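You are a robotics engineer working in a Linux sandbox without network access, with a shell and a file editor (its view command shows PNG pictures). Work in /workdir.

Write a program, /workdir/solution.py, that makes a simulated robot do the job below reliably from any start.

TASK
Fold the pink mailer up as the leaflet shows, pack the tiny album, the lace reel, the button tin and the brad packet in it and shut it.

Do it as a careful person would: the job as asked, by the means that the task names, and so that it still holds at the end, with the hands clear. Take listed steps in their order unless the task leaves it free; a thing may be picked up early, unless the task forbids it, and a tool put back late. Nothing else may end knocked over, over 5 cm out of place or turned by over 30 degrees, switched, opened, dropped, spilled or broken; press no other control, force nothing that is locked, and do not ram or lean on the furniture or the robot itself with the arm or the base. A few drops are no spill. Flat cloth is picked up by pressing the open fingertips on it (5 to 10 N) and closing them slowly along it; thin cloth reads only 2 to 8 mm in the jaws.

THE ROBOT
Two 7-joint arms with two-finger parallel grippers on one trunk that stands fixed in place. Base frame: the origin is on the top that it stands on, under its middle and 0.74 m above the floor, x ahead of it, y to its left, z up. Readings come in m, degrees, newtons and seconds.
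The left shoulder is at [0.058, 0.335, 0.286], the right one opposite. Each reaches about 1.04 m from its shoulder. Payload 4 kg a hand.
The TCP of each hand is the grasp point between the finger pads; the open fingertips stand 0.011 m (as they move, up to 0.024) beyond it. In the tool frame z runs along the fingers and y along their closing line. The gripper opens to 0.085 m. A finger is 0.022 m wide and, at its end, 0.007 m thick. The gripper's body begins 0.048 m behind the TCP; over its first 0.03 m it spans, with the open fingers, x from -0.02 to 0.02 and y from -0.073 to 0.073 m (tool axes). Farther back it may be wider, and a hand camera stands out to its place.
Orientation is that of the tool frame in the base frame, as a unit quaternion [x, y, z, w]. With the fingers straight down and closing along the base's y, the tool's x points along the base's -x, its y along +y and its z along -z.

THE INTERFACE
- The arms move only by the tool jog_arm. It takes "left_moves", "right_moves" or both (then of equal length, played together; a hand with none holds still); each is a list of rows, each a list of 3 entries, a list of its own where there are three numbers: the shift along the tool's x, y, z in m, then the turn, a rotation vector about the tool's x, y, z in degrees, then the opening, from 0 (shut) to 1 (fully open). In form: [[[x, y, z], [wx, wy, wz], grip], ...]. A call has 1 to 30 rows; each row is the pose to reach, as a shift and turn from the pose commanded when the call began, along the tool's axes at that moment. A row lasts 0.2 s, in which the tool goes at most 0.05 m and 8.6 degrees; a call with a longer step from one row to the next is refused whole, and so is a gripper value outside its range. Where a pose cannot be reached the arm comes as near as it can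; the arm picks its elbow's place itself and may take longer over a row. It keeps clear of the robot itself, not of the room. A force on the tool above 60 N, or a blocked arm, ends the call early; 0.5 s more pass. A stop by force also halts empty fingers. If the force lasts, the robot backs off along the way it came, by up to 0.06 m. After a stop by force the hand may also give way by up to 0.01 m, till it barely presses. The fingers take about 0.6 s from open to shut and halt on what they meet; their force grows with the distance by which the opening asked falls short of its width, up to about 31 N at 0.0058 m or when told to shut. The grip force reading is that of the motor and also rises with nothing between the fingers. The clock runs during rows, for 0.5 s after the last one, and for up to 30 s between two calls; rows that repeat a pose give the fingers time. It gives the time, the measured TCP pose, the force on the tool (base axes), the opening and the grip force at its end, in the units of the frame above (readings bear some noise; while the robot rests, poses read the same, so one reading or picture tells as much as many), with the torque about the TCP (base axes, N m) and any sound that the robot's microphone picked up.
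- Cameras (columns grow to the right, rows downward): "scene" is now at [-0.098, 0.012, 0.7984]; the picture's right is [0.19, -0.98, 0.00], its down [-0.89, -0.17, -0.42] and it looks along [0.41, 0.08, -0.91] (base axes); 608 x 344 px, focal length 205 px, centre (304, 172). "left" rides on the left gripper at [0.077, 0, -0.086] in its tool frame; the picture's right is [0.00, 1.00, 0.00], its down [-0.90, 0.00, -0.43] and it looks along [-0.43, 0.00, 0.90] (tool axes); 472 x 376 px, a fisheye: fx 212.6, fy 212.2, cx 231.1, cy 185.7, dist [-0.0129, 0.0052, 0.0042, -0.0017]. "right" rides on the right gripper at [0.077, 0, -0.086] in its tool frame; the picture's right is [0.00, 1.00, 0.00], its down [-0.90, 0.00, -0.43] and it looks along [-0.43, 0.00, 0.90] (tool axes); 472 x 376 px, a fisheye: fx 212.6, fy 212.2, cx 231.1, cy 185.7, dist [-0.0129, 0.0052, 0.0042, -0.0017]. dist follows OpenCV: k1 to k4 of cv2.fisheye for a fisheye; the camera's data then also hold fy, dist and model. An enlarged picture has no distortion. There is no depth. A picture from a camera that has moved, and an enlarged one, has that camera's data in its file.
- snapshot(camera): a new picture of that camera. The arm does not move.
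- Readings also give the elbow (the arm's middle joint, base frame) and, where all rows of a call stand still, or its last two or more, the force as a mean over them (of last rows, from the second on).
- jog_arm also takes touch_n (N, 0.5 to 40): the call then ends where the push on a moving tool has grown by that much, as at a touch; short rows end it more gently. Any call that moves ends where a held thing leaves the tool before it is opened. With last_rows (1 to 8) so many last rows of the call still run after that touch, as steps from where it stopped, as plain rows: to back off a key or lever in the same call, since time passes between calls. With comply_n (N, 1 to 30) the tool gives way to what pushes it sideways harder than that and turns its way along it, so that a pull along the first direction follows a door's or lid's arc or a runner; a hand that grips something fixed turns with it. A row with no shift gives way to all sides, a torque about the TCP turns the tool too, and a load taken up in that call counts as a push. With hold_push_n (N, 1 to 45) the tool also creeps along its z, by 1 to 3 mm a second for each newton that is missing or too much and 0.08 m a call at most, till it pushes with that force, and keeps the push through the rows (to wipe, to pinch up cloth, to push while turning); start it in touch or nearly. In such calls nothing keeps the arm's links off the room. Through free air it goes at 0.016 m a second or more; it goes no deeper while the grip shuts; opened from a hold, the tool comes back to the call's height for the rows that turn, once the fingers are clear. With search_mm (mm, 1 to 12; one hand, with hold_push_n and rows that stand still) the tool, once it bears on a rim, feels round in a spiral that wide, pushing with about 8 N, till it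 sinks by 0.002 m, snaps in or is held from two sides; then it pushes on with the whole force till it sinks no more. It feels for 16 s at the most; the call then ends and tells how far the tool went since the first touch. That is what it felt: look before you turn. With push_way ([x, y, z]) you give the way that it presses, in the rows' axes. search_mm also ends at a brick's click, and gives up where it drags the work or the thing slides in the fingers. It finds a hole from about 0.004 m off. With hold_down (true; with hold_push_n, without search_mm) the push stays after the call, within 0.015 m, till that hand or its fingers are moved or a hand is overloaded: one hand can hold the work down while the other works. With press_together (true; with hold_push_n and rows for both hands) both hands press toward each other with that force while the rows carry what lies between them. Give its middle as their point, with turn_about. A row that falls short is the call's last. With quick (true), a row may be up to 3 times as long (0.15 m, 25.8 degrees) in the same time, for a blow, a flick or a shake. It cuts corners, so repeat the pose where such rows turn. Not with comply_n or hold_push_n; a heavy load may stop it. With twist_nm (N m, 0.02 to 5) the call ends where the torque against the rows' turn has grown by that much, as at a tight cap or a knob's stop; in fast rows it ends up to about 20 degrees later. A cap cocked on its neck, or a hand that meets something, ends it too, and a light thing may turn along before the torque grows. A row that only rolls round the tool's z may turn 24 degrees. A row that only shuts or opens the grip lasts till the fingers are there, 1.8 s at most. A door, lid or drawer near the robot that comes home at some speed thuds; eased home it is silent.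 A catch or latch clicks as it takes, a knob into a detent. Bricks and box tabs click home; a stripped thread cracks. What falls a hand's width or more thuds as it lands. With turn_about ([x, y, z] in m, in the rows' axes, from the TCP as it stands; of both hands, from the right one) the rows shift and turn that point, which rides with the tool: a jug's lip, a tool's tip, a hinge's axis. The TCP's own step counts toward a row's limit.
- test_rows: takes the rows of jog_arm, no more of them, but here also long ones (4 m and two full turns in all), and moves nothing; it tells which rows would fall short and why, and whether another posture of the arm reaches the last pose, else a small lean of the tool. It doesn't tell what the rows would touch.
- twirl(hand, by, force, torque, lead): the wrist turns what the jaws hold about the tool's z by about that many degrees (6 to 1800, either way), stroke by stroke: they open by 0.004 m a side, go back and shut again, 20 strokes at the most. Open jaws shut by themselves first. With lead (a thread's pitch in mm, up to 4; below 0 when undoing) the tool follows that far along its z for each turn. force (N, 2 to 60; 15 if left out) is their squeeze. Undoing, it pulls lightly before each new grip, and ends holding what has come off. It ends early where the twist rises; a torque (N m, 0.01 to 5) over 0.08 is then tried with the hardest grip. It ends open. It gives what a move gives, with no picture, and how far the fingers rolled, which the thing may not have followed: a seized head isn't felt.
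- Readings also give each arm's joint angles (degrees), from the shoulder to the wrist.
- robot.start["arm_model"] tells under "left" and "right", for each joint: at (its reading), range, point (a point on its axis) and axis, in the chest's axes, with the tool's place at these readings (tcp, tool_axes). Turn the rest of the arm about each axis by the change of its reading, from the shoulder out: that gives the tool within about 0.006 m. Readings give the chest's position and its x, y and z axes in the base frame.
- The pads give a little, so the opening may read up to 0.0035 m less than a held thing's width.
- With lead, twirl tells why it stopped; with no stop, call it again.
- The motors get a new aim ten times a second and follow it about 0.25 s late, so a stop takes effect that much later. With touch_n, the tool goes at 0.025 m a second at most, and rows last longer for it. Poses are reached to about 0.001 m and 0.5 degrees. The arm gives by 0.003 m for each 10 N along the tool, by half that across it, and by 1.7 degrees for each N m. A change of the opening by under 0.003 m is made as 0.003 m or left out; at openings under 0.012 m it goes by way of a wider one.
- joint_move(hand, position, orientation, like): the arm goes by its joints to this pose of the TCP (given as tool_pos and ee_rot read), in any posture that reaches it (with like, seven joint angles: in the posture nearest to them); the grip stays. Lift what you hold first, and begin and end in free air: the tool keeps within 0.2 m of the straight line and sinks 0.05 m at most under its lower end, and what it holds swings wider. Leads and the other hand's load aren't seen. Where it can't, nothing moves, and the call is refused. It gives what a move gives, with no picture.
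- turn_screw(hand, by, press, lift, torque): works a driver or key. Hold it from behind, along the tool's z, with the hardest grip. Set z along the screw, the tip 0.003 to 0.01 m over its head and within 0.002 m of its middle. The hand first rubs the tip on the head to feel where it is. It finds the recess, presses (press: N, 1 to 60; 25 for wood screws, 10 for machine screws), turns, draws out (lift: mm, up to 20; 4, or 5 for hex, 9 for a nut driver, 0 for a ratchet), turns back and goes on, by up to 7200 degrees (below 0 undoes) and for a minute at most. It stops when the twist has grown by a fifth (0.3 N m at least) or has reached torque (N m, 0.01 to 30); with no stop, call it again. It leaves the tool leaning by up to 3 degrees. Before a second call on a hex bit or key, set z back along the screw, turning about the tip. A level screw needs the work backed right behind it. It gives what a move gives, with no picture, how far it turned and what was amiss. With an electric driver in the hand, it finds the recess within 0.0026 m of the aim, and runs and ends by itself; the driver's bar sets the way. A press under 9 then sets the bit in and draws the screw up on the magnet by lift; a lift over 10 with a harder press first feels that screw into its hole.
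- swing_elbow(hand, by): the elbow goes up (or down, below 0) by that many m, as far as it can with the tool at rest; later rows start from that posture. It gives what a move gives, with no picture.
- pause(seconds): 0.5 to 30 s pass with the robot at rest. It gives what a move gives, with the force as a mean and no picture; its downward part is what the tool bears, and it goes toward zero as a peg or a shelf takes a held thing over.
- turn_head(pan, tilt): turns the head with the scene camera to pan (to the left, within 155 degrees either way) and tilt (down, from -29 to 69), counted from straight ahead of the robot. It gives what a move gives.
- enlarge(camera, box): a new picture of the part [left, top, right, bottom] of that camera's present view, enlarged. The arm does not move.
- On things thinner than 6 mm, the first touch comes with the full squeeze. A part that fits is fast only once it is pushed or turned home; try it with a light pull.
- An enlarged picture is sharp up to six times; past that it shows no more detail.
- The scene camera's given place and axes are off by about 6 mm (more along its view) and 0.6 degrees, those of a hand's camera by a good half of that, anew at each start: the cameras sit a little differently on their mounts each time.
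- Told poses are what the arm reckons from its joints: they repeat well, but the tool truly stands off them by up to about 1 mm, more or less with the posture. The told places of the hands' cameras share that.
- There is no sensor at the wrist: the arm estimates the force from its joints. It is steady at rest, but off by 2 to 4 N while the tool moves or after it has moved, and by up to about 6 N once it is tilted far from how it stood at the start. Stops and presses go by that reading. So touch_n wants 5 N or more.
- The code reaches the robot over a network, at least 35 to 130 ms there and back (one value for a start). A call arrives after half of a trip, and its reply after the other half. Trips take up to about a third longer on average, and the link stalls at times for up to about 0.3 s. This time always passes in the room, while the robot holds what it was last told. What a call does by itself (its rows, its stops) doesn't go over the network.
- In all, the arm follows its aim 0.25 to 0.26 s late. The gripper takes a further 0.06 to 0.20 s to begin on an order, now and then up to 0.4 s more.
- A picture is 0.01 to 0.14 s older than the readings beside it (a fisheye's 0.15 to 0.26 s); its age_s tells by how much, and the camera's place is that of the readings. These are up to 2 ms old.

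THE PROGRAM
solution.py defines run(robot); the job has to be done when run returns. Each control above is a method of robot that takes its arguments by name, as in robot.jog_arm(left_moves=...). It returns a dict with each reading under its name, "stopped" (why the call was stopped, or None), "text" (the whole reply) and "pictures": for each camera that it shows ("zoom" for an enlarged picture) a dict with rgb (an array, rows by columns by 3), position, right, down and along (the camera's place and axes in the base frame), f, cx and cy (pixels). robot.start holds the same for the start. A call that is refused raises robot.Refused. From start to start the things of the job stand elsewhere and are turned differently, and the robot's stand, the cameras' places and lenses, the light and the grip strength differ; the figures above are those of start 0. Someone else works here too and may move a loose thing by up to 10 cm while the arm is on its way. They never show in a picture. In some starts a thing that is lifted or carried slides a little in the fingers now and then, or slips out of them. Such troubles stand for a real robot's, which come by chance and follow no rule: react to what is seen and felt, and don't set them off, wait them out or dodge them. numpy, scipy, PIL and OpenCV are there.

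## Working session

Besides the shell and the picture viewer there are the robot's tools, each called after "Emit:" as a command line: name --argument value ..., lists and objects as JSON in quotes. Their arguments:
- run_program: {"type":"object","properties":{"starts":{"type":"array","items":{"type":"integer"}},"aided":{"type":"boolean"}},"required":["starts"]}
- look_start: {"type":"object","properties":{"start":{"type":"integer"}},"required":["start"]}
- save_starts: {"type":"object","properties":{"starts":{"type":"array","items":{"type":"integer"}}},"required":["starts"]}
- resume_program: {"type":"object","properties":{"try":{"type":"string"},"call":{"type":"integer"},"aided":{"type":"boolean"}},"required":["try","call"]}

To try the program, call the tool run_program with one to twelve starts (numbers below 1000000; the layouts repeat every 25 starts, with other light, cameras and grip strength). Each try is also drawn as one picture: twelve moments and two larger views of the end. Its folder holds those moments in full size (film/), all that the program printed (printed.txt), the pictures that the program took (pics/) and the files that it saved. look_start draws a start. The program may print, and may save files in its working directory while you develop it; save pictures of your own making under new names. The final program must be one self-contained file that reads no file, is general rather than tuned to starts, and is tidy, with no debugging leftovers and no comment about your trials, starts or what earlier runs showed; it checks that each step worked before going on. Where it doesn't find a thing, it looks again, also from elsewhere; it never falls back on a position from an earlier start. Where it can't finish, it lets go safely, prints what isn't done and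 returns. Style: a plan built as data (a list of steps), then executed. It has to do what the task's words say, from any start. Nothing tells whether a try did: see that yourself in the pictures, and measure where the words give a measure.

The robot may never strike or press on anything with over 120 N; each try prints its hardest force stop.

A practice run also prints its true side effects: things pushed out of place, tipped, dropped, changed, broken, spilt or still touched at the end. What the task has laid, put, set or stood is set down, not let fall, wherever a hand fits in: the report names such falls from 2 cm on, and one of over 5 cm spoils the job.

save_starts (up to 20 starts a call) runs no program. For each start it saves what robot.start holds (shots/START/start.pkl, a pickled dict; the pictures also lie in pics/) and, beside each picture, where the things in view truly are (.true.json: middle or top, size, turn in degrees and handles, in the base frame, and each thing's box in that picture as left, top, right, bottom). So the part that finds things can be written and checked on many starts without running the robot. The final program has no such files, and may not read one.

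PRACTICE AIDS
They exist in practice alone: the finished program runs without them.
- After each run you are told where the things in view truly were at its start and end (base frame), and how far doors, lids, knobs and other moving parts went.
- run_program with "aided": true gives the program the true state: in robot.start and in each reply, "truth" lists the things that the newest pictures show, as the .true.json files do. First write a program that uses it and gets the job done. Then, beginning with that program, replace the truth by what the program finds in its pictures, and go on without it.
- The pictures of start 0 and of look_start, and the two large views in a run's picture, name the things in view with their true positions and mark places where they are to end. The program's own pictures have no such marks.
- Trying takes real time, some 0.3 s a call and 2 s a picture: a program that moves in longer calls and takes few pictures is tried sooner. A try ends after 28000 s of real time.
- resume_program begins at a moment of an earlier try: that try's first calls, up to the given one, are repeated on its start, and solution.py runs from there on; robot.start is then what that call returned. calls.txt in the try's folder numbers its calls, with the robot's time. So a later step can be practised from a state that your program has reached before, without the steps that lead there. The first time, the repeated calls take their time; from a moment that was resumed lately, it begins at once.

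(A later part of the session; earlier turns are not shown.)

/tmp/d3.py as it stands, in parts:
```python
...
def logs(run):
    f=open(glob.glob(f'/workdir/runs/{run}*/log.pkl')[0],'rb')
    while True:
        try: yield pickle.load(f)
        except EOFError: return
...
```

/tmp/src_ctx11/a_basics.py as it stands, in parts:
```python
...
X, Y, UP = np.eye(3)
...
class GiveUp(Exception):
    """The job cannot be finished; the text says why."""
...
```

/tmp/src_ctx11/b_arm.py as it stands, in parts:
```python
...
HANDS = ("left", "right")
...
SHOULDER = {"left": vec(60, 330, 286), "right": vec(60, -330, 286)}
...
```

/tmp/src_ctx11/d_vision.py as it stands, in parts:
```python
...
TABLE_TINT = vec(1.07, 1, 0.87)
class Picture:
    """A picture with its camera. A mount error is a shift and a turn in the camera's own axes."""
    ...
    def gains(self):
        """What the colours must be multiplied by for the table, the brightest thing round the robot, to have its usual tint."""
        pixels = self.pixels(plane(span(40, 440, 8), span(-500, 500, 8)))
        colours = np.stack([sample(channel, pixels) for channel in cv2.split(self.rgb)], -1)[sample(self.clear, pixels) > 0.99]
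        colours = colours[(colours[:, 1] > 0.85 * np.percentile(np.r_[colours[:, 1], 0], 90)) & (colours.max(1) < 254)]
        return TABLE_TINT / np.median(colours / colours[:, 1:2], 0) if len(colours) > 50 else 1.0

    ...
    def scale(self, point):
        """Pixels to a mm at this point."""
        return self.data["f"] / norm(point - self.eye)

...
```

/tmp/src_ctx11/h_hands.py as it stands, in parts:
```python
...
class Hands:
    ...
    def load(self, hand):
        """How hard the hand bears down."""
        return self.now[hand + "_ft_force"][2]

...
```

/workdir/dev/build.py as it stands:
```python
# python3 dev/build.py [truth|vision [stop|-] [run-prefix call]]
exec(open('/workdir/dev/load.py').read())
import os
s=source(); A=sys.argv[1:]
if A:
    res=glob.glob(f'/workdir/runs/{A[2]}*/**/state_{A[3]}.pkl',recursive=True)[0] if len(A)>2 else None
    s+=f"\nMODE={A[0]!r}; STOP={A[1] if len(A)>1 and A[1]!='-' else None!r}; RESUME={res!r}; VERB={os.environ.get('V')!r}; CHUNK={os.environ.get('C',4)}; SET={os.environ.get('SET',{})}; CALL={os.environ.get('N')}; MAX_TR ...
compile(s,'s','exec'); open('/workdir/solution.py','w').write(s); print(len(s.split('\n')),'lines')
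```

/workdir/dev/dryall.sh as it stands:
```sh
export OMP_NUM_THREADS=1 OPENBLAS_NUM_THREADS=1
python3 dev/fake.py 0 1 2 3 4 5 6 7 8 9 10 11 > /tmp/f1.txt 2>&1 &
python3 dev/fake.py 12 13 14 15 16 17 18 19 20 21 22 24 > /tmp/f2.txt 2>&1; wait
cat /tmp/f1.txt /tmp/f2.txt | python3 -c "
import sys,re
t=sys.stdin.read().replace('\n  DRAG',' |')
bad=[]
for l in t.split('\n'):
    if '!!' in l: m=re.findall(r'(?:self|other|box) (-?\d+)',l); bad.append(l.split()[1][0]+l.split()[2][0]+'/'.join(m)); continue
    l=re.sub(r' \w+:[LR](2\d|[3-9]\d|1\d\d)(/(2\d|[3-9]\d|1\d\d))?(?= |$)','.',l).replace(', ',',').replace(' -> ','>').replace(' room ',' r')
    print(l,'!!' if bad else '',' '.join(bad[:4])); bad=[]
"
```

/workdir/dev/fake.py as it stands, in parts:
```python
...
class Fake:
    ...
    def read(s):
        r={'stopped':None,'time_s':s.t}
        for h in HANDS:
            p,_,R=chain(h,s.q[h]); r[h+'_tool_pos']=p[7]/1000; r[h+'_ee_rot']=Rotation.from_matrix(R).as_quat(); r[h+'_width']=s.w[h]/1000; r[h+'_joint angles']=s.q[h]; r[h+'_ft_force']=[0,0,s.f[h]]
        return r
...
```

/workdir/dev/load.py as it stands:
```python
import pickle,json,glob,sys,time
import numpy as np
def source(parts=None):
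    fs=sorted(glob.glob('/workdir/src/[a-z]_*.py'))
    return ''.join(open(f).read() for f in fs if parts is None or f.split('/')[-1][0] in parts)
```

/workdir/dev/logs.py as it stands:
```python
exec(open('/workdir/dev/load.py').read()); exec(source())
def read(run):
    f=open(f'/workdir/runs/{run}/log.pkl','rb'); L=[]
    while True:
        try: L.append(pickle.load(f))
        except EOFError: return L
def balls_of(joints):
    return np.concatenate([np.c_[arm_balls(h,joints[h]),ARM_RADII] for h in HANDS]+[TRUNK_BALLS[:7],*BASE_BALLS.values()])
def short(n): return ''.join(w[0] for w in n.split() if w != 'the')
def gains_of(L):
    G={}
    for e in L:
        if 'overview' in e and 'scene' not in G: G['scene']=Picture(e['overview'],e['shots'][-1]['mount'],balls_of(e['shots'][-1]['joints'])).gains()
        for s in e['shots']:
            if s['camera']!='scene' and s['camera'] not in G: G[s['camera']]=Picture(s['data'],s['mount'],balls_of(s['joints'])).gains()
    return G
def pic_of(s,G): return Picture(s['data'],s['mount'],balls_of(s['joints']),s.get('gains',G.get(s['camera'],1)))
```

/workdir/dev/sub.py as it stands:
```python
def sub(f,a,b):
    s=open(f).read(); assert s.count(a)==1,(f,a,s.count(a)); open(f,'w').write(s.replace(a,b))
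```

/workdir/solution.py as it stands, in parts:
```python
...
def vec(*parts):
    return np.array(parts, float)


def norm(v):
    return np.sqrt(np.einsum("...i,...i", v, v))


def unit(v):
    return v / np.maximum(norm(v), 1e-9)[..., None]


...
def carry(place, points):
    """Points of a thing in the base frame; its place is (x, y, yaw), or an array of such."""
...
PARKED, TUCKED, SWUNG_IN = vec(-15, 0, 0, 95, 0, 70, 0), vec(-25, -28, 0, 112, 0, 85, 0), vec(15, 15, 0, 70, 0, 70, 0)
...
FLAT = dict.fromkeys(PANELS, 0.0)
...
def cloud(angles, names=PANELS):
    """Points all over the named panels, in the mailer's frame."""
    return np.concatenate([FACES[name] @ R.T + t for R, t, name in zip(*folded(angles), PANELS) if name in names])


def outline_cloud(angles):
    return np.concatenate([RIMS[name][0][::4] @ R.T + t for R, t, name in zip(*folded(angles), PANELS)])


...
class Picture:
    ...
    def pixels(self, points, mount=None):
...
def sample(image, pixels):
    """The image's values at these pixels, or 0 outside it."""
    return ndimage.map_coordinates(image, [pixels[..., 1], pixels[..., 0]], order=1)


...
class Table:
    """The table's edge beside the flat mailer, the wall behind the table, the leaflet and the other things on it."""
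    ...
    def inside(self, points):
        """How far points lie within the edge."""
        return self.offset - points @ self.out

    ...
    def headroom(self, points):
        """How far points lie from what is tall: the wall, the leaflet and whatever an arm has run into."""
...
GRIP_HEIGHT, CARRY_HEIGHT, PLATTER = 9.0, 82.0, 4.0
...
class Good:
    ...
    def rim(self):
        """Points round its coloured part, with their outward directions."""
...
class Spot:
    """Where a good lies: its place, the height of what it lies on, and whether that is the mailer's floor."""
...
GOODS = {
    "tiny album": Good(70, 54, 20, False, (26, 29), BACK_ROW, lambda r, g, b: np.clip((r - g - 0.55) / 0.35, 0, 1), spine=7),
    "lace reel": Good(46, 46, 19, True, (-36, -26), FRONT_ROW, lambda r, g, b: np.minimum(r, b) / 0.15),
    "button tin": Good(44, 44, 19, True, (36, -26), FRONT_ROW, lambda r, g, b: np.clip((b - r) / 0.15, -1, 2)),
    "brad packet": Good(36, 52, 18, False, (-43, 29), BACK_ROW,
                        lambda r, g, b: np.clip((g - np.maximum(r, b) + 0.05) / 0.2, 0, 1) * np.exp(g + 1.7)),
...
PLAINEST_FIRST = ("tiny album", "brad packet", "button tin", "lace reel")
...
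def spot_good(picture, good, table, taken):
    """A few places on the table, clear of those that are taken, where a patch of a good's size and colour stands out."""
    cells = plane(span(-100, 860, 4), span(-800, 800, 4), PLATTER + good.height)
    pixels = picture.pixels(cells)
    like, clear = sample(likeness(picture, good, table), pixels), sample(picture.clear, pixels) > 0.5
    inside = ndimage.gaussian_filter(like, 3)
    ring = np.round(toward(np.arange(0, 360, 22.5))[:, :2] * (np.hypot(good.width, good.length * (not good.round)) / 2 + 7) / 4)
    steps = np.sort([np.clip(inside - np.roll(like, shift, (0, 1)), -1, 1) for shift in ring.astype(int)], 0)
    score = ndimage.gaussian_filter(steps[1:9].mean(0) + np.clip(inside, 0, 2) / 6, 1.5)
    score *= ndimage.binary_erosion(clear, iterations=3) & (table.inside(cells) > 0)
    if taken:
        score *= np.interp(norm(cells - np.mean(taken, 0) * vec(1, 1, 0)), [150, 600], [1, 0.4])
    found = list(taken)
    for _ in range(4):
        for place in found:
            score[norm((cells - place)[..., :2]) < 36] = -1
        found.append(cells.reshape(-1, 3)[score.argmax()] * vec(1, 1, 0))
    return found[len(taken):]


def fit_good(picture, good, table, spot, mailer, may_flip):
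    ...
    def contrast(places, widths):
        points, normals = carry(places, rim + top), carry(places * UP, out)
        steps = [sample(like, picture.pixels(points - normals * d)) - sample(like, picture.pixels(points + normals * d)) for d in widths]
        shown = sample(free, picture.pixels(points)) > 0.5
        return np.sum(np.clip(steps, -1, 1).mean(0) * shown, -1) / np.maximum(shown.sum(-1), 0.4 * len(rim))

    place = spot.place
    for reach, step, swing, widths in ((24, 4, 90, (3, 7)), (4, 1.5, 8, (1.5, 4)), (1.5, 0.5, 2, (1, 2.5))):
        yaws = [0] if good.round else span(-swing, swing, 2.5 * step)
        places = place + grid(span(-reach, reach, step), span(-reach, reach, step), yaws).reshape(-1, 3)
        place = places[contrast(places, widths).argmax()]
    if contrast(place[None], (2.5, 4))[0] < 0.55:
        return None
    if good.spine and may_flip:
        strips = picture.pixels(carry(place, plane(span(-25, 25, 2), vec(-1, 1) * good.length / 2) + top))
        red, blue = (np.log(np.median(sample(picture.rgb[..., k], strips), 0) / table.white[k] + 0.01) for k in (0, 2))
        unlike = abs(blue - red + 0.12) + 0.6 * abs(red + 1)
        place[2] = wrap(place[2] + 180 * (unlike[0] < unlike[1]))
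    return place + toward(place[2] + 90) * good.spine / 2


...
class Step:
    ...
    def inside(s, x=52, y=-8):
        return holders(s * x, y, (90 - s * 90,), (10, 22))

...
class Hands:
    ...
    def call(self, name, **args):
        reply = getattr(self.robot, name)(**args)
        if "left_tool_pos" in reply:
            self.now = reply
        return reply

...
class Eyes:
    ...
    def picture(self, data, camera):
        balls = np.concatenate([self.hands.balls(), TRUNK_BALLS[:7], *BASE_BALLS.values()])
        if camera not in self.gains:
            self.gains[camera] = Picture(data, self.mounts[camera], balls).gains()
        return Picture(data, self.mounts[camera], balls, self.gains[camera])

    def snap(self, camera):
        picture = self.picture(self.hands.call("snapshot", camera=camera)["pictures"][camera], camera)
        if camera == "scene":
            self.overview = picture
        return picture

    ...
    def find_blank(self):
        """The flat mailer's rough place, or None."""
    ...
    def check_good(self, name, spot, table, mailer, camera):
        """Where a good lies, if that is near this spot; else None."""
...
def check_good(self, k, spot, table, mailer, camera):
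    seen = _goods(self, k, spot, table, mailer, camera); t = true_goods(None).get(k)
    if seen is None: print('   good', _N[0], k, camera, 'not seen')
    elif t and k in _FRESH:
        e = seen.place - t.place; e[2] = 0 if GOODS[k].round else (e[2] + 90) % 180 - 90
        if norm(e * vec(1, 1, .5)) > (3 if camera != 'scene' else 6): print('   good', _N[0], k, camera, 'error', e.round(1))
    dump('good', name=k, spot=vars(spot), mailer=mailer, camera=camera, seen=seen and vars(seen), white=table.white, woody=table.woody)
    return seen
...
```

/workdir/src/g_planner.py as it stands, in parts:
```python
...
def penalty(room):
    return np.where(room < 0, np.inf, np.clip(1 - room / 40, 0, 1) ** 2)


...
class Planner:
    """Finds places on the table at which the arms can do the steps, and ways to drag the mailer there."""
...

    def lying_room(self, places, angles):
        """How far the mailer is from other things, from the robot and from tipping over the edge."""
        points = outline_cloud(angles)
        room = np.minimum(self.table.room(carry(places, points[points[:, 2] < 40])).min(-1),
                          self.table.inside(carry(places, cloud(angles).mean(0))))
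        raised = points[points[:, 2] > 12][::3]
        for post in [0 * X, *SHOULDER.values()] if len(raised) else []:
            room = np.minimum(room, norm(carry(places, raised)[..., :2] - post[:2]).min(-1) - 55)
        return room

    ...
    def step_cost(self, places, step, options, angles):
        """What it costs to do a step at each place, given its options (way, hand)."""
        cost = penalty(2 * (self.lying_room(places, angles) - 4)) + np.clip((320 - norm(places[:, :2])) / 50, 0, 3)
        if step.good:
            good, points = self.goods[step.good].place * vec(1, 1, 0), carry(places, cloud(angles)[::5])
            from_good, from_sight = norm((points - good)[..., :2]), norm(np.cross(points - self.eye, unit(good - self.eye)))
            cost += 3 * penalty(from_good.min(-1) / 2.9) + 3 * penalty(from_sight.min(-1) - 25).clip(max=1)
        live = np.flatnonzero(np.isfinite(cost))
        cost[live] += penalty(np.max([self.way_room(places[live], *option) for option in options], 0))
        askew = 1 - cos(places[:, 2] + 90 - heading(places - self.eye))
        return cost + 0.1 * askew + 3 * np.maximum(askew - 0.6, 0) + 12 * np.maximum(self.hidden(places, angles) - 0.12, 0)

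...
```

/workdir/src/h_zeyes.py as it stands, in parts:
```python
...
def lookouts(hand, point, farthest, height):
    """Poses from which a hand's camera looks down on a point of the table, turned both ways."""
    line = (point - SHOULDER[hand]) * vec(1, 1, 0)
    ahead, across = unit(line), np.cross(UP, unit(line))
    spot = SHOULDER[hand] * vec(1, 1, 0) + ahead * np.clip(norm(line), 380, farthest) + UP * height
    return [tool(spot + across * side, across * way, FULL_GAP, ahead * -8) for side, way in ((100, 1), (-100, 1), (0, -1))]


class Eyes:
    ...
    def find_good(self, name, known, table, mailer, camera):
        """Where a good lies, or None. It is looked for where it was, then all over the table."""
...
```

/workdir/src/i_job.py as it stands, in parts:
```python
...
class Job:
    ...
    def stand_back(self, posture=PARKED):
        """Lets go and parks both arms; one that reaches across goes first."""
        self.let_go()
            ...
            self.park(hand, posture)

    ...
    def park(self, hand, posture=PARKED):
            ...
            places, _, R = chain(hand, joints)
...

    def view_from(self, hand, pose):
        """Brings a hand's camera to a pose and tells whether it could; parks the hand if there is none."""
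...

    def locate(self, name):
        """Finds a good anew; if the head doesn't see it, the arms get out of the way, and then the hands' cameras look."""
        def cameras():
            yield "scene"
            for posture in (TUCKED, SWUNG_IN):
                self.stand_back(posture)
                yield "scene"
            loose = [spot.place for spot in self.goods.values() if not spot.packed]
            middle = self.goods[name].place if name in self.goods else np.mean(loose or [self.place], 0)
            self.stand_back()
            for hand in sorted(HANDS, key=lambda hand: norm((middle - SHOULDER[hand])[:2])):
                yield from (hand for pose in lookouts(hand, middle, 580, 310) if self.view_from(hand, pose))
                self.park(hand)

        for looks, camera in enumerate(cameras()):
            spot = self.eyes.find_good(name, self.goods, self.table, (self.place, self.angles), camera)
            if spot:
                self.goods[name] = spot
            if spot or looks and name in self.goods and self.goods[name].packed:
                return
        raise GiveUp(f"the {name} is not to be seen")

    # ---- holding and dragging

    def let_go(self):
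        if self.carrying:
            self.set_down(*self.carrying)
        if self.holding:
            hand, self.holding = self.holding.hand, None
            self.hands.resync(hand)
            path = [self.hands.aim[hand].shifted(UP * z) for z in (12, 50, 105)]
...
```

```bash
cd /workdir; cat > /tmp/ed2.py <<'EOF'
exec(open('/workdir/dev/sub.py').read())
sub('g_planner.py','''            good, points = self.goods[step.good].place * vec(1, 1, 0), carry(places, cloud(angles)[::5])
            from_good, from_sight = norm((points - good)[..., :2]), norm(np.cross(points - self.eye, unit(good - self.eye)))
            cost += 3 * penalty(from_good.min(-1) / 2.9) + 3 * penalty(from_sight.min(-1) - 25).clip(max=1)
''','''            good = self.goods[step.good].place
            cost += 3 * penalty(norm((carry(places, outline_cloud(angles)) - good)[..., :2]).min(-1) / 2.8)
            cost += 3 * penalty(self.sight_room(places, angles, good)).clip(max=1)
''')
sub('g_planner.py','''    def lying_room(self, places, angles):''','''    def sight_room(self, places, angles, good):
        """How far the mailer is from hiding a good from the head."""
        sight = unit(good * vec(1, 1, 0) - self.eye)
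        return norm(np.cross(carry(places, cloud(angles)[::5]) - self.eye, sight)).min(-1) - 25

    def lying_room(self, places, angles):''')
sub('i_job.py','''            yield "scene"
            for posture in (TUCKED, SWUNG_IN):
                self.stand_back(posture)
                yield "scene"
            loose = [spot.place for spot in self.goods.values() if not spot.packed]
            middle = self.goods[name].place if name in self.goods else np.mean(loose or [self.place], 0)
            self.stand_back()
''','''            if not known or known.packed or self.planner.sight_room(self.place, self.angles, known.place) > 0:
                yield "scene"
                for posture in (TUCKED, SWUNG_IN):
                    self.stand_back(posture)
                    yield "scene"
            middle = known.place if known else np.mean([spot.place for spot in self.goods.values()] or [self.place], 0)
            self.stand_back()
''')
sub('i_job.py','''        for looks, camera in enumerate(cameras()):''','''        known = self.goods.get(name)
        for looks, camera in enumerate(cameras()):''')
sub('i_job.py','if spot or looks and name in self.goods and self.goods[name].packed:','if spot or looks and known and known.packed:')
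sub('e_goods.py','''& (table.inside(cells) > 0)
''','''& (table.inside(cells) > 0) & (norm(cells) > 140)
''')
sub('e_goods.py','''    if contrast(place[None], (2.5, 4))[0] < 0.55:
        return None
''','''    face = picture.pixels(carry(place, rim * 0.6 + top))
    if contrast(place[None], (2.5, 4))[0] < 0.55 or np.sum(sample(picture.card * free, face)) > 0.5 * np.sum(sample(free, face)):
        return None
''')
EOF
cd src && python3 /tmp/ed2.py; cd ..; python3 dev/build.py; cat >> solution.py <<'EOF'

def run(robot):
    job = Job(robot); job.view_from = lambda *a: False
    job.stand_back(); job.hands.call("turn_head", pan=-8, tilt=62)
    job.place = job.eyes.find_blank(); job.table = Table(job.eyes.snap("scene"), job.place, [])
    job.planner = Planner(job.table, job.eyes.overview.eye, job.goods)
    for name in PLAINEST_FIRST: job.locate(name)
    for name in GOODS:
        taken = [s.place for s in job.goods.values()]
        for place in spot_good(job.eyes.overview, GOODS[name], job.table, taken):
            s = job.eyes.check_good(name, Spot(place, PLATTER), job.table, (job.place, FLAT), "scene")
            if s: print("FALSE", name, s.place.round(), "from true", round(norm((s.place - job.goods[name].place)[:2])), "leaflet", job.table.headroom(s.place * vec(1, 1, 0)).round())
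EOF
```

```text
2058 lines
```

Emit:
run_program --starts '[218,203,211,216]' --aided true

```text
start 218: the program ran to its end; ended at 13 s after 31 calls; force stops 0; side effects: none; picture: runs/106_start218/film.png
truly, at the start (base frame, m): pink mailer middle [0.254, -0.181, 0.002], turned -27.0 degrees; tiny album middle [0.576, -0.092, 0.014], turned 21.0 degrees; pink mailer inside top [0.256, -0.177, 0.003], turned -27.0 degrees; lace reel middle [0.657, -0.065, 0.014], turned 18.0 degrees; button tin middle [0.607, -0.187, 0.014], turned 10.0 degrees; brad packet middle [0.685, -0.161, 0.013], turned 14.0 degrees; pink mailer right inner wall middle [0.443, -0.278, 0.002], turned to 0.0 degrees (shut 90.0, open 0.0); pink mailer right wall top middle [0.412, -0.262, 0.002], turned to 0.0 degrees (shut 90.0, open 0.0); pink mailer right outer wall middle [0.38, -0.246, 0.002], turned to 0.0 degrees (shut 90.0, open 0.0); pink mailer right front ear middle [0.33, -0.33, 0.002], turned to -0.0 degrees (shut 90.0, open 0.0); pink mailer right back ear middle [0.419, -0.156, 0.002], turned to 0.0 degrees (shut 90.0, open 0.0); mailer leaflet middle [0.388, 0.271, 0.133], turned -14.0 degrees; pink mailer tuck flap middle [0.387, 0.077, 0.002], turned to -0.0 degrees (shut 90.0, open 0.0); pink mailer right lid wing middle [0.453, -0.061, 0.002], turned to 0.0 degrees (shut 90.0, open 0.0); wooden goods platter middle [0.63, -0.127, 0.005], turned 18.0 degrees; pink mailer lid middle [0.344, -0.006, 0.002], turned to 0.0 degrees (shut 90.0, open 0.0)
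truly, at the end (base frame, m): pink mailer middle [0.254, -0.181, 0.002], turned -27.0 degrees; tiny album middle [0.576, -0.092, 0.014], turned 21.0 degrees; pink mailer inside top [0.256, -0.177, 0.003], turned -27.0 degrees; lace reel middle [0.657, -0.065, 0.014], turned 18.0 degrees; button tin middle [0.607, -0.187, 0.014], turned 10.0 degrees; brad packet middle [0.685, -0.161, 0.013], turned 14.0 degrees; mailer leaflet middle [0.388, 0.271, 0.133], turned -14.0 degrees; pink mailer right inner wall middle [0.443, -0.278, 0.002], turned to 0.0 degrees (shut 90.0, open 0.0); pink mailer right wall top middle [0.412, -0.262, 0.002], turned to 0.0 degrees (shut 90.0, open 0.0); pink mailer right outer wall middle [0.38, -0.246, 0.002], turned to 0.0 degrees (shut 90.0, open 0.0); pink mailer right front ear middle [0.33, -0.33, 0.002], turned to -0.0 degrees (shut 90.0, open 0.0); pink mailer right back ear middle [0.419, -0.156, 0.002], turned to 0.0 degrees (shut 90.0, open 0.0)
truly, parts that move: pink mailer right inner wall turns from 90 (shut) to 0 (open) degrees: 0 at the start, 0 to 0 on the way, 0 at the end; pink mailer right wall top turns from 90 (shut) to 0 (open) degrees: 0 at the start, 0 to 0 on the way, 0 at the end; pink mailer right outer wall turns from 90 (shut) to 0 (open) degrees: 0 at the start, 0 to 0 on the way, 0 at the end; pink mailer right front ear turns from 90 (shut) to 0 (open) degrees: -0 at the start, -0 to -0 on the way, -0 at the end; pink mailer right back ear turns from 90 (shut) to 0 (open) degrees: 0 at the start, 0 to 0 on the way, 0 at the end; pink mailer tuck flap turns from 90 (shut) to 0 (open) degrees: -0 at the start, -0 to -0 on the way, -0 at the end; pink mailer right lid wing turns from 90 (shut) to 0 (open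) degrees: 0 at the start, 0 to 0 on the way, 0 at the end; pink mailer lid turns from 90 (shut) to 0 (open) degrees: 0 at the start, 0 to 0 on the way, 0 at the end
FALSE tiny album [570. -83. 111.] from true 8 leaflet 187.0
FALSE tiny album [573. -91. 112.] from true 1 leaflet 194.0

start 203: the program ran to its end; ended at 12 s after 31 calls; force stops 0; side effects: none; picture: runs/106_start203/film.png
truly, at the start (base frame, m): pink mailer middle [0.372, -0.248, 0.002], turned 125.0 degrees; tiny album middle [0.276, 0.124, 0.014], turned -154.0 degrees; pink mailer inside top [0.369, -0.25, 0.003], turned 125.0 degrees; lace reel middle [0.197, 0.091, 0.014], turned -157.0 degrees; button tin middle [0.237, 0.216, 0.014], turned -165.0 degrees; brad packet middle [0.161, 0.184, 0.013], turned -161.0 degrees; pink mailer left front ear middle [0.53, -0.303, 0.002], turned to -0.0 degrees (shut 90.0, open 0.0); pink mailer front wall middle [0.454, -0.191, 0.002], turned to 0.0 degrees (shut 90.0, open 0.0); pink mailer left outer wall middle [0.453, -0.364, 0.002], turned to 0.0 degrees (shut 90.0, open 0.0); pink mailer left wall top middle [0.473, -0.393, 0.002], turned to 0.0 degrees (shut 90.0, open 0.0); pink mailer left inner wall middle [0.494, -0.422, 0.002], turned to 0.0 degrees (shut 90.0, open 0.0); pink mailer left back ear middle [0.369, -0.414, 0.002], turned to 0.0 degrees (shut 90.0, open 0.0); pink mailer back wall middle [0.291, -0.304, 0.002], turned to -0.0 degrees (shut 90.0, open 0.0); pink mailer right front ear middle [0.376, -0.081, 0.002], turned to -0.0 degrees (shut 90.0, open 0.0); pink mailer right outer wall middle [0.292, -0.132, 0.002], turned to 0.0 degrees (shut 90.0, open 0.0); wooden goods platter middle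 [0.219, 0.154, 0.005], turned -157.0 degrees
truly, at the end (base frame, m): pink mailer middle [0.372, -0.248, 0.002], turned 125.0 degrees; tiny album middle [0.276, 0.124, 0.014], turned -154.0 degrees; pink mailer inside top [0.369, -0.25, 0.003], turned 125.0 degrees; lace reel middle [0.197, 0.091, 0.014], turned -157.0 degrees; button tin middle [0.237, 0.216, 0.014], turned -165.0 degrees; brad packet middle [0.161, 0.184, 0.013], turned -161.0 degrees; pink mailer left outer wall middle [0.453, -0.364, 0.002], turned to 0.0 degrees (shut 90.0, open 0.0); pink mailer left wall top middle [0.473, -0.393, 0.002], turned to 0.0 degrees (shut 90.0, open 0.0); pink mailer left front ear middle [0.53, -0.303, 0.002], turned to -0.0 degrees (shut 90.0, open 0.0); pink mailer left inner wall middle [0.494, -0.422, 0.002], turned to 0.0 degrees (shut 90.0, open 0.0); pink mailer left back ear middle [0.369, -0.414, 0.002], turned to 0.0 degrees (shut 90.0, open 0.0); pink mailer front wall middle [0.454, -0.191, 0.002], turned to 0.0 degrees (shut 90.0, open 0.0); pink mailer back wall middle [0.291, -0.304, 0.002], turned to -0.0 degrees (shut 90.0, open 0.0); pink mailer left lid wing middle [0.279, -0.46, 0.002], turned to 0.0 degrees (shut 90.0, open 0.0)
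truly, parts that move: pink mailer left front ear turns from 90 (shut) to 0 (open) degrees: -0 at the start, -0 to -0 on the way, -0 at the end; pink mailer front wall turns from 90 (shut) to 0 (open) degrees: 0 at the start, 0 to 0 on the way, 0 at the end; pink mailer left outer wall turns from 90 (shut) to 0 (open) degrees: 0 at the start, 0 to 0 on the way, 0 at the end; pink mailer left wall top turns from 90 (shut) to 0 (open) degrees: 0 at the start, 0 to 0 on the way, 0 at the end; pink mailer left inner wall turns from 90 (shut) to 0 (open) degrees: 0 at the start, 0 to 0 on the way, 0 at the end; pink mailer left back ear turns from 90 (shut) to 0 (open) degrees: 0 at the start, 0 to 0 on the way, 0 at the end; pink mailer back wall turns from 90 (shut) to 0 (open) degrees: -0 at the start, -0 to -0 on the way, -0 at the end; pink mailer right front ear turns from 90 (shut) to 0 (open) degrees: -0 at the start, -0 to -0 on the way, -0 at the end
FALSE tiny album [273. 123. -65.] from true 3 leaflet 332.0
FALSE tiny album [272. 126. -63.] from true 0 leaflet 333.0
FALSE tiny album [272. 126. -64.] from true 0 leaflet 332.0

start 211: the program ran to its end; ended at 12 s after 31 calls; force stops 0; side effects: none; picture: runs/106_start211/film.png
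truly, at the start (base frame, m): pink mailer middle [0.169, -0.081, 0.002], turned 37.0 degrees; tiny album middle [0.451, 0.37, 0.014], turned -101.0 degrees; pink mailer inside top [0.167, -0.078, 0.003], turned 37.0 degrees; lace reel middle [0.431, 0.287, 0.014], turned -104.0 degrees; button tin middle [0.354, 0.393, 0.014], turned -112.0 degrees; brad packet middle [0.334, 0.314, 0.013], turned -108.0 degrees; pink mailer right inner wall middle [0.339, 0.046, 0.002], turned to 0.0 degrees (shut 90.0, open 0.0); pink mailer right wall top middle [0.311, 0.025, 0.002], turned to 0.0 degrees (shut 90.0, open 0.0); pink mailer right outer wall middle [0.282, 0.003, 0.002], turned to 0.0 degrees (shut 90.0, open 0.0); pink mailer right front ear middle [0.336, -0.079, 0.002], turned to -0.0 degrees (shut 90.0, open 0.0); pink mailer right back ear middle [0.218, 0.078, 0.002], turned to 0.0 degrees (shut 90.0, open 0.0); pink mailer front wall middle [0.228, -0.16, 0.002], turned to 0.0 degrees (shut 90.0, open 0.0); wooden goods platter middle [0.393, 0.343, 0.005], turned -104.0 degrees; pink mailer right lid wing middle [0.148, 0.15, 0.002], turned to 0.0 degrees (shut 90.0, open 0.0); album binding leaflet middle [0.489, 0.996, 0.233], turned 45.0 degrees; pink mailer back wall middle [0.11, -0.002, 0.002], turned to -0.0 degrees (shut 90.0, open 0.0)
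truly, at the end (base frame, m): pink mailer middle [0.169, -0.081, 0.002], turned 37.0 degrees; tiny album middle [0.451, 0.37, 0.014], turned -101.0 degrees; pink mailer inside top [0.167, -0.078, 0.003], turned 37.0 degrees; lace reel middle [0.431, 0.287, 0.014], turned -104.0 degrees; button tin middle [0.354, 0.393, 0.014], turned -112.0 degrees; brad packet middle [0.334, 0.314, 0.013], turned -108.0 degrees; wooden goods platter middle [0.393, 0.343, 0.005], turned -104.0 degrees
truly, parts that move: pink mailer right inner wall turns from 90 (shut) to 0 (open) degrees: 0 at the start, 0 to 0 on the way, 0 at the end; pink mailer right wall top turns from 90 (shut) to 0 (open) degrees: 0 at the start, 0 to 0 on the way, 0 at the end; pink mailer right outer wall turns from 90 (shut) to 0 (open) degrees: 0 at the start, 0 to 0 on the way, 0 at the end; pink mailer right front ear turns from 90 (shut) to 0 (open) degrees: -0 at the start, -0 to -0 on the way, -0 at the end; pink mailer right back ear turns from 90 (shut) to 0 (open) degrees: 0 at the start, 0 to 0 on the way, 0 at the end; pink mailer front wall turns from 90 (shut) to 0 (open) degrees: 0 at the start, 0 to 0 on the way, 0 at the end; pink mailer right lid wing turns from 90 (shut) to 0 (open) degrees: 0 at the start, 0 to 0 on the way, 0 at the end; pink mailer back wall turns from 90 (shut) to 0 (open) degrees: -0 at the start, -0 to -0 on the way, -0 at the end
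FALSE tiny album [460. 361. -10.] from true 2 leaflet 562.0

start 216: the program ran to its end; ended at 11 s after 31 calls; force stops 0; side effects: none; picture: runs/106_start216/film.png
truly, at the start (base frame, m): pink mailer middle [0.317, -0.195, 0.002], turned 88.0 degrees; tiny album middle [0.183, 0.199, 0.014], turned 22.0 degrees; pink mailer inside top [0.313, -0.195, 0.003], turned 88.0 degrees; lace reel middle [0.263, 0.227, 0.014], turned 19.0 degrees; button tin middle [0.216, 0.104, 0.014], turned 11.0 degrees; brad packet middle [0.293, 0.131, 0.013], turned 15.0 degrees; pink mailer front wall middle [0.415, -0.197, 0.002], turned to 0.0 degrees (shut 90.0, open 0.0); pink mailer right front ear middle [0.418, -0.063, 0.002], turned to -0.0 degrees (shut 90.0, open 0.0); pink mailer right outer wall middle [0.32, -0.054, 0.002], turned to 0.0 degrees (shut 90.0, open 0.0); pink mailer left front ear middle [0.411, -0.332, 0.002], turned to -0.0 degrees (shut 90.0, open 0.0); pink mailer right wall top middle [0.321, -0.018, 0.002], turned to 0.0 degrees (shut 90.0, open 0.0); wooden goods platter middle [0.237, 0.165, 0.005], turned 19.0 degrees; pink mailer right inner wall middle [0.322, 0.017, 0.002], turned to 0.0 degrees (shut 90.0, open 0.0); pink mailer left outer wall middle [0.313, -0.336, 0.002], turned to 0.0 degrees (shut 90.0, open 0.0); pink mailer back wall middle [0.217, -0.192, 0.002], turned to -0.0 degrees (shut 90.0, open 0.0); pink mailer right back ear middle [0.222, -0.057, 0.002], turned to 0.0 degrees (shut 90.0, open 0.0)
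truly, at the end (base frame, m): pink mailer middle [0.317, -0.195, 0.002], turned 88.0 degrees; tiny album middle [0.183, 0.199, 0.014], turned 22.0 degrees; pink mailer inside top [0.313, -0.195, 0.003], turned 88.0 degrees; lace reel middle [0.263, 0.227, 0.014], turned 19.0 degrees; button tin middle [0.216, 0.104, 0.014], turned 11.0 degrees; brad packet middle [0.293, 0.131, 0.013], turned 15.0 degrees; pink mailer left front ear middle [0.411, -0.332, 0.002], turned to -0.0 degrees (shut 90.0, open 0.0); pink mailer front wall middle [0.415, -0.197, 0.002], turned to 0.0 degrees (shut 90.0, open 0.0); pink mailer left outer wall middle [0.313, -0.336, 0.002], turned to 0.0 degrees (shut 90.0, open 0.0); pink mailer left wall top middle [0.312, -0.372, 0.002], turned to 0.0 degrees (shut 90.0, open 0.0); pink mailer left inner wall middle [0.311, -0.407, 0.002], turned to 0.0 degrees (shut 90.0, open 0.0); pink mailer left back ear middle [0.215, -0.327, 0.002], turned to 0.0 degrees (shut 90.0, open 0.0)
truly, parts that move: pink mailer front wall turns from 90 (shut) to 0 (open) degrees: 0 at the start, 0 to 0 on the way, 0 at the end; pink mailer right front ear turns from 90 (shut) to 0 (open) degrees: -0 at the start, -0 to -0 on the way, -0 at the end; pink mailer right outer wall turns from 90 (shut) to 0 (open) degrees: 0 at the start, 0 to 0 on the way, 0 at the end; pink mailer left front ear turns from 90 (shut) to 0 (open) degrees: -0 at the start, -0 to -0 on the way, -0 at the end; pink mailer right wall top turns from 90 (shut) to 0 (open) degrees: 0 at the start, 0 to 0 on the way, 0 at the end; pink mailer right inner wall turns from 90 (shut) to 0 (open) degrees: 0 at the start, 0 to 0 on the way, 0 at the end; pink mailer left outer wall turns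 from 90 (shut) to 0 (open) degrees: 0 at the start, 0 to 0 on the way, 0 at the end; pink mailer back wall turns from 90 (shut) to 0 (open) degrees: -0 at the start, -0 to -0 on the way, -0 at the end
FALSE brad packet [407.  -3. -90.] from true 177 leaflet 459.0
FALSE brad packet [ 164. -328.  -60.] from true 483 leaflet 218.0
```

```bash
cd /workdir; cat > dev/tcol2.py <<'EOF'
exec(open('/workdir/dev/logs.py').read())
import os
rows=[]
for n in sorted(os.listdir('/workdir/shots'),key=int):
    st=pickle.load(open(f'/workdir/shots/{n}/start.pkl','rb')); J={h:np.array(st[h+'_joint angles']) for h in HANDS}
    for c in ('scene','left','right'):
        T={t['name']:t for t in json.load(open(f'/workdir/shots/{n}/pics/000_{c}.true.json'))['things']}
        p=Picture(st['pictures'][c],np.zeros(6),balls_of(J)); G=p.gains(); p=Picture(st['pictures'][c],np.zeros(6),balls_of(J),G)
        for k,g in GOODS.items():
            if k not in T: continue
            t=T[k]; pl=vec(t['centre'][0]*1000,t['centre'][1]*1000,t['yaw']+90*(k=='tiny album'))
            b=t['box'] if 'box' in t else None
            mid=p.pixels(pl*vec(1,1,0)+UP*14)
            pts=g.rim()[0][None]*vec(.55,.7)[:,None,None]
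            px=p.pixels(carry(pl,pts.reshape(-1,3))+UP*(4+g.height))
            if b is not None: px=px+vec((b[0]+b[2])/2,(b[1]+b[3])/2)-0.5-mid
            if sample(p.clear,px).min()<0.5 or p.scale(pl*vec(1,1,0))<0.2: continue
            l=np.log(np.maximum(np.stack([sample(ch,px) for ch in cv2.split(p.rgb)],-1),1)/TABLE_TINT)
            rows.append((n,c,k,np.median(l[:,0]-l[:,1]),np.median(l[:,2]-l[:,1])))
for k in GOODS:
    R=np.array([r[3:] for r in rows if r[2]==k]); m=np.median(R,0); d=norm(R-m); N=[r for r in rows if r[2]==k]
    print(k,len(R),m.round(2),np.percentile(d,[50,90,97]).round(2),[(N[i][0],N[i][1],R[i].round(2).tolist()) for i in np.argsort(-d)[:5]])
EOF
python3 dev/tcol2.py
```

```text
tiny album 231 [ 0.95 -0.3 ] [0.03 0.06 0.27] [('207', 'right', [-0.09, 0.18]), ('241', 'right', [-0.06, 0.07]), ('257', 'right', [-0.05, 0.09]), ('253', 'right', [0.02, 0.1]), ('248', 'left', [0.04, -0.08])]
lace reel 229 [-0.03  0.03] [0.04 0.09 0.13] [('218', 'right', [-0.26, -0.15]), ('18', 'right', [-0.28, -0.1]), ('243', 'right', [-0.25, -0.12]), ('207', 'right', [-0.12, 0.18]), ('249', 'right', [-0.09, 0.17])]
button tin 240 [-0.4   0.32] [0.12 0.34 0.41] [('218', 'right', [-0.84, 0.26]), ('11', 'left', [-0.02, 0.11]), ('18', 'right', [-0.82, 0.24]), ('257', 'right', [-0.03, 0.12]), ('228', 'right', [-0.05, 0.11])]
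brad packet 231 [-0.11 -0.21] [0.04 0.09 0.29] [('203', 'right', [-0.08, 0.22]), ('17', 'right', [-0.11, 0.21]), ('228', 'right', [-0.01, 0.18]), ('242', 'right', [-0.04, 0.15]), ('20', 'right', [-0.06, 0.14])]
```

```bash
cd /workdir; cat > /tmp/ed3.py <<'EOF'
exec(open('/workdir/dev/sub.py').read())
s=open('i_job.py').read(); a=s.index('    def locate(self, name):'); b=s.index('    # ---- holding and dragging')
s=s[:a]+'''    def locate(self, name):
        """Finds a good anew: where it was; then anywhere, with the arms out of the way; then with the hands' cameras."""
        def cameras():
            if not known:
                yield "scene"
            for posture in (TUCKED, SWUNG_IN) if in_sight else ():
                self.stand_back(posture)
                yield "scene"
            middle = known.place if known else np.mean([spot.place for spot in self.goods.values()] or [self.place], 0)
            self.stand_back()
            for hand in sorted(HANDS, key=lambda hand: norm((middle - SHOULDER[hand])[:2])):
                yield from (hand for pose in lookouts(hand, middle, 580, 310) if self.view_from(hand, pose))
                self.park(hand)

        known, mailer = self.goods.get(name), (self.place, self.angles)
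        in_sight = not known or known.packed or self.planner.sight_room(*mailer, known.place) > 0
        spot, views = known and in_sight and self.eyes.check_good(name, known, self.table, mailer, "scene"), cameras()
        while not spot:
            camera = next(views, None)
            if camera is None:
                raise GiveUp(f"the {name} is not to be seen")
            spot = self.eyes.find_good(name, self.goods, self.table, mailer, camera)
        self.goods[name] = spot

'''+s[b:]
open('i_job.py','w').write(s)
EOF
cd src && python3 /tmp/ed3.py; cd ..; grep -h "good .* not seen" runs/104_*/printed.txt runs/093_*/printed.txt runs/088_*/printed.txt | grep -v "tiny album scene" | head; grep -c "not seen" runs/104_*/printed.txt runs/093_*/printed.txt runs/088_*/printed.txt
```

```text
   good 294 lace reel scene not seen
runs/104_start257/printed.txt:1
runs/104_start260/printed.txt:0
runs/104_start261/printed.txt:0
runs/104_start268/printed.txt:15
runs/104_start272/printed.txt:0
runs/104_start274/printed.txt:0
runs/093_start104/printed.txt:0
runs/093_start210/printed.txt:0
runs/093_start215/printed.txt:5
runs/093_start217/printed.txt:0
runs/093_start218/printed.txt:0
runs/093_start222/printed.txt:0
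runs/088_start100/printed.txt:0
runs/088_start104/printed.txt:0
runs/088_start107/printed.txt:0
runs/088_start111/printed.txt:0
runs/088_start113/printed.txt:0
runs/088_start121/printed.txt:0
```

```bash
cd /workdir; grep -n -B1 -A2 "not seen" runs/093_start215/printed.txt runs/104_start257/printed.txt | cut -c1-170 | head -40
```

```text
runs/093_start215/printed.txt-17-#204 t=566 rrsi R23 w0 -> 86 moved [4, -2, 1] riw=87
runs/093_start215/printed.txt:18:   good 222 tiny album scene not seen
runs/093_start215/printed.txt:19:   good 224 tiny album scene not seen
runs/093_start215/printed.txt:20:   good 225 tiny album scene not seen
runs/093_start215/printed.txt:21:   good 226 tiny album scene not seen
runs/093_start215/printed.txt:22:   good 227 tiny album scene not seen
runs/093_start215/printed.txt-23-#220 t=634 pack the tiny album True [-1.  -2.1] 0
runs/093_start215/printed.txt-24-#253 t=667 pack the lace reel True [-0.   1.1] 51
--
runs/104_start257/printed.txt-23-pack the lace reel: the lace reel is not in the fingers
runs/104_start257/printed.txt:24:   good 294 lace reel scene not seen
runs/104_start257/printed.txt-25-#293 t=713 pack the lace reel True [ 0.6 -1.8] -19
runs/104_start257/printed.txt-26-#315 t=731 DRAG l34 to [371, -240, -80] miss 3
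```

```bash
cd /workdir; cat > /tmp/ed4.py <<'EOF'
exec(open('/workdir/dev/sub.py').read())
sub('i_job.py','''        spot, views = known and in_sight and self.eyes.check_good(name, known, self.table, mailer, "scene"), cameras()
        while not spot:
            camera = next(views, None)
            if camera is None:
                raise GiveUp(f"the {name} is not to be seen")
            spot = self.eyes.find_good(name, self.goods, self.table, mailer, camera)
        self.goods[name] = spot
''','''        spot = known and in_sight and self.eyes.check_good(name, known, self.table, mailer, "scene")
        searches = (self.eyes.find_good(name, self.goods, self.table, mailer, camera) for camera in cameras())
        spot = spot or next(filter(None, searches), None)
        if spot:
            self.goods[name] = spot
        elif not (known and known.packed):
            raise GiveUp(f"the {name} is not to be seen")
''')
EOF
cd src && python3 /tmp/ed4.py; cd ..; time bash dev/dryall.sh 2>&1 | cut -c1-330
```

```text
0 [312,-195,128] edge 492 cpu 18+18 sim 621 flights 101 hfwu:L9.  | r-1/0 a31 r27>[403,-279,270].....  | r-1/0 a31 r53>[423,-259,-70]..  | r1/0 a43 r21>[422,-19,-100].........  | r1/0 a91 r52>[422,21,280]..  
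1 [270,-137,56] edge 442 cpu 16+18 sim 631 flights 103..  | l1/0 a89 r20>[352,-160,-90]....  | r-1/0 a39 r55>[372,-100,310]..  | r1/0 a43 r51>[372,-100,-100]..  | r1/0 a46 r50>[372,40,270].......  | l1/0 a23 r52>[372,-260,-90]..  | l1/0 a23 r53>[372,-260,230].  
2 [346,-187,83] edge 491 cpu 17+17 sim 640 flights 111..  | r1/0 a24 r20>[402,-280,-90].....  | r-1/0 a28 r52>[422,-380,-80]....  | r-1/0 a32 r36>[421,-20,-100].......  | r-1/0 a83 r39>[422,-100,-80]..  
3 [372,-248,125] edge 542 cpu 20+17 sim 578 flights 89 hfwu:R9.  | r-1/0 a90 r25>[452,-58,270]..... frfei:R16...  | r1/0 a93 r65>[451,142,-90].........  
4 [289,-185,80] edge 443 cpu 15+21 sim 680 flights 113..  | r-1/0 a20 r21>[352,-221,-90]....  | l1/0 a40 r22>[372,-162,-50]...  | l1/0 a58 r25>[372,-222,-100]..  | r-1/0 a35 r25>[372,-82,320] rrsi:R18  | l1/0 a23 r35>[372,-262,-90] album:L19/130. tin:L12/64....  | l1/0 a23 r53>[372,-262,230].  
5 [250,-165,53] edge 442 cpu 14+17 sim 627 flights 103..  | l1/0 a83 r27>[352,-160,-90]....  | r-1/0 a39 r55>[372,-100,-50]..  | r1/0 a43 r51>[372,-100,-100]..  | r1/0 a46 r50>[372,40,270].......  | l1/0 a24 r52>[372,-260,-90]..  | l1/0 a24 r53>[372,-260,-130].  
6 [204,-138,143] edge 437 cpu 16+18 sim 668 flights 121..  | r1/0 a19 r27>[351,-436,-89]..... frfei:R18.  | r1/22 a37 r51>[371,-396,-99]..  | r-1/22 a29 r50>[366,44,271]......  | l1/0 a24 r52>[369,-256,-89]..  | l1/0 a24 r53>[369,-256,-129].  
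7 [244,-297,88] edge 442 cpu 15+20 sim 654 flights 111 hfwu:R9.  | r1/22 a31 r27>[353,-359,-90].....  | r1/22 a31 r52>[373,-399,-80]..  | r1/22 a38 r51>[373,-399,-100]..  | r1/0 a15 r32>[372,-39,-40]...  | l1/0 a36 r42>[372,-239,-80].....  | l1/0 a36 r53>[372,-219,-120]. !! fl31/53/-2 fl30/47/-1
8 [255,-185,75] edge 494 cpu 17+17 sim 615 flights 101..  | r1/0 a25 r20>[403,-281,-90].....  | r-1/0 a29 r52>[423,-381,280]....  | r1/0 a43 r38>[424,-61,-50]..  | r1/0 a51 r50>[424,-161,-90]..... frwi:R18.  
9 [273,-261,69] edge 440 cpu 16+22 sim 660 flights 111..  | r1/22 a30 r27>[350,-360,-90].....  | r1/22 a30 r52>[370,-420,280]..  | r1/22 a37 r51>[370,-400,-100]..  | r1/22 a32 r25>[370,-40,320]..  | l1/0 a22 r38>[370,-260,-90]. tin:L12/30....  | l1/0 a22 r53>[370,-260,230].  
10 [200,-165,-176] edge 441 cpu 15+31 sim 664 flights 109. ffw:R15  | l1/-22 a33 r18>[354,-357,-90].....  | r1/22 a32 r52>[374,-397,-80]..  | r1/22 a38 r51>[374,-397,-100]..  | r1/22 a38 r48>[373,-237,310] rrsi:R11  | l1/-22 a76 r50>[373,-257,-90].. tin:L16/86....  | l1/0 a26 r53>[373,-257,-130].  
11 [169,-81,37] edge 342 cpu 12+23 sim 641 flights 94..  | l1/0 a106 r25>[319,-36,-105]...  | r-1/0 a92 r20>[404,49,-135].  | r-1/0 a79 r28>[503,120,-125]...  | r-1/0 a79 r27>[390,7,-135].  | l1/0 a89 r35>[602,219,-125]......  | l1/0 a89 r25>[432,106,-95]....  
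12 [299,-174,65] edge 492 cpu 18+16 sim 590 flights 93..  | r1/0 a23 r25>[401,-282,-90].....  | r-1/0 a28 r52>[420,-382,280].... rrsi:R15...  | r1/0 a36 r50>[421,-162,-90]... frwi:R17.  
13 [298,-162,100] edge 494 cpu 19+19 sim 631 flights 103..  | r-1/0 a51 r40>[383,-164,269]....  | r1/0 a23 r51>[421,-384,-91].....  | r-1/0 a34 r50>[424,-24,259].......  | r-1/0 a131 r39>[425,36,-81]..  
14 [213,-74,62] edge 340 cpu 10+16 sim 657 flights 108..  | l1/0 a103 r25>[332,-23,-105]...  | r-1/0 a103 r15>[403,48,-135].  | r-1/0 a115 r32>[488,104,-115]...  | r-1/0 a115 r22>[432,76,-125]..  | r-1/0 a153 r35>[446,90,-95].........  
15 [322,-129,98] edge 541 cpu 22+16 sim 608 flights 97..  | r-1/0 a74 r20>[432,-158,270].....  | r1/0 a53 r45>[472,-318,-80]............  | r1/0 a58 r53>[472,-298,-110].  
16 [317,-195,88] edge 442 cpu 14+17 sim 679 flights 123..  | r1/0 a14 r20>[350,-422,-90].....  | r1/22 a53 r52>[370,-422,280]..  | r1/22 a37 r51>[370,-402,-100]..  | r1/22 a33 r32>[372,-62,320]....  | l1/0 a33 r47>[371,-242,-80]....  | l1/0 a33 r53>[371,-222,-120].  
17 [257,-251,97] edge 441 cpu 14+20 sim 667 flights 113 hfwu:R9.  | r-1/0 a22 r27>[351,-200,270]....  | r-1/0 a26 r35>[371,100,-90]...  | r-1/0 a96 r40>[371,-40,-90]..  | r-1/0 a23 r40>[371,260,-90].. reel:R12/12.  | r-1/0 a23 r40>[371,-120,-100]...  | r-1/0 a69 r22>[371,140,-80]..  
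18 [254,-181,-27] edge 392 cpu 10+16 sim 614 flights 90 hfwu:R11.  | l-1/0 a29 r21>[341,-301,-130]..  | r-1/22 a52 r25>[441,-301,-80]......  | r1/0 a48 r25>[440,-1,-90]..  | l1/0 a3 r40>[301,-281,-120].. tin:L14/34...  | l-1/0 a61 r21>[461,-301,250]..  
19 [214,-178,79] edge 442 cpu 14+20 sim 679 flights 120 hfwu:R9.  | r1/0 a15 r27>[353,-419,-90].....  | r1/22 a54 r52>[373,-399,-80]..  | r1/22 a38 r51>[373,-399,-100]..  | r1/0 a15 r20>[372,-39,-40].  | l1/0 a25 r35>[372,-259,-90].. tin:L15/26....  | l1/0 a25 r53>[372,-259,-130]. !! fl30/53/-2 fl30/127/-1
20 [360,-261,118] edge 542 cpu 20+19 sim 594 flights 97 hfwu:R9.  | r-1/0 a81 r27>[453,-159,270].....  | r1/0 a66 r45>[472,-79,-90].... rrsi:R15.......  | r1/0 a68 r60>[412,-79,-90].  
21 [358,-247,144] edge 539 cpu 24+19 sim 595 flights 96..  | r-1/0 a49 r47>[432,-256,271].....  | r1/0 a41 r52>[472,-315,-79]............  | r1/0 a58 r53>[472,-295,-109].  
22 [245,-171,112] edge 442 cpu 17+26 sim 656 flights 106 hfwu:R9.  | r-1/0 a34 r27>[353,-178,270]....  | r1/0 a13 r51>[375,-397,-80]...  | r1/22 a39 r51>[375,-397,-100]..  | r1/0 a15 r30>[372,-37,-40].  | l1/0 a27 r47>[374,-257,-90].. tin:L16/41....  | l1/0 a27 r53>[374,-257,-130]. !! fl47/44/-3 fl46/128/-1
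24 [205,-105,106] edge 444 cpu 17+23 sim 658 flights 113 hfwu:R7.  | r-1/0 a38 r21>[354,-120,270]....  | r1/0 a30 r36>[374,-120,-50].. hliwu:L19  | r1/0 a38 r43>[374,-120,-100]. hriwu:R18  | r1/0 a40 r38>[374,20,310]...  | l1/0 a37 r50>[374,-240,-80].....  | l1/0 a37 r53>[374,-220,-120].  
  
real	7m13.633s
user	12m43.488s
sys	1m6.458s
```

```bash
cd /workdir; T=4 python3 dev/build.py vision
```

```text
2208 lines
```

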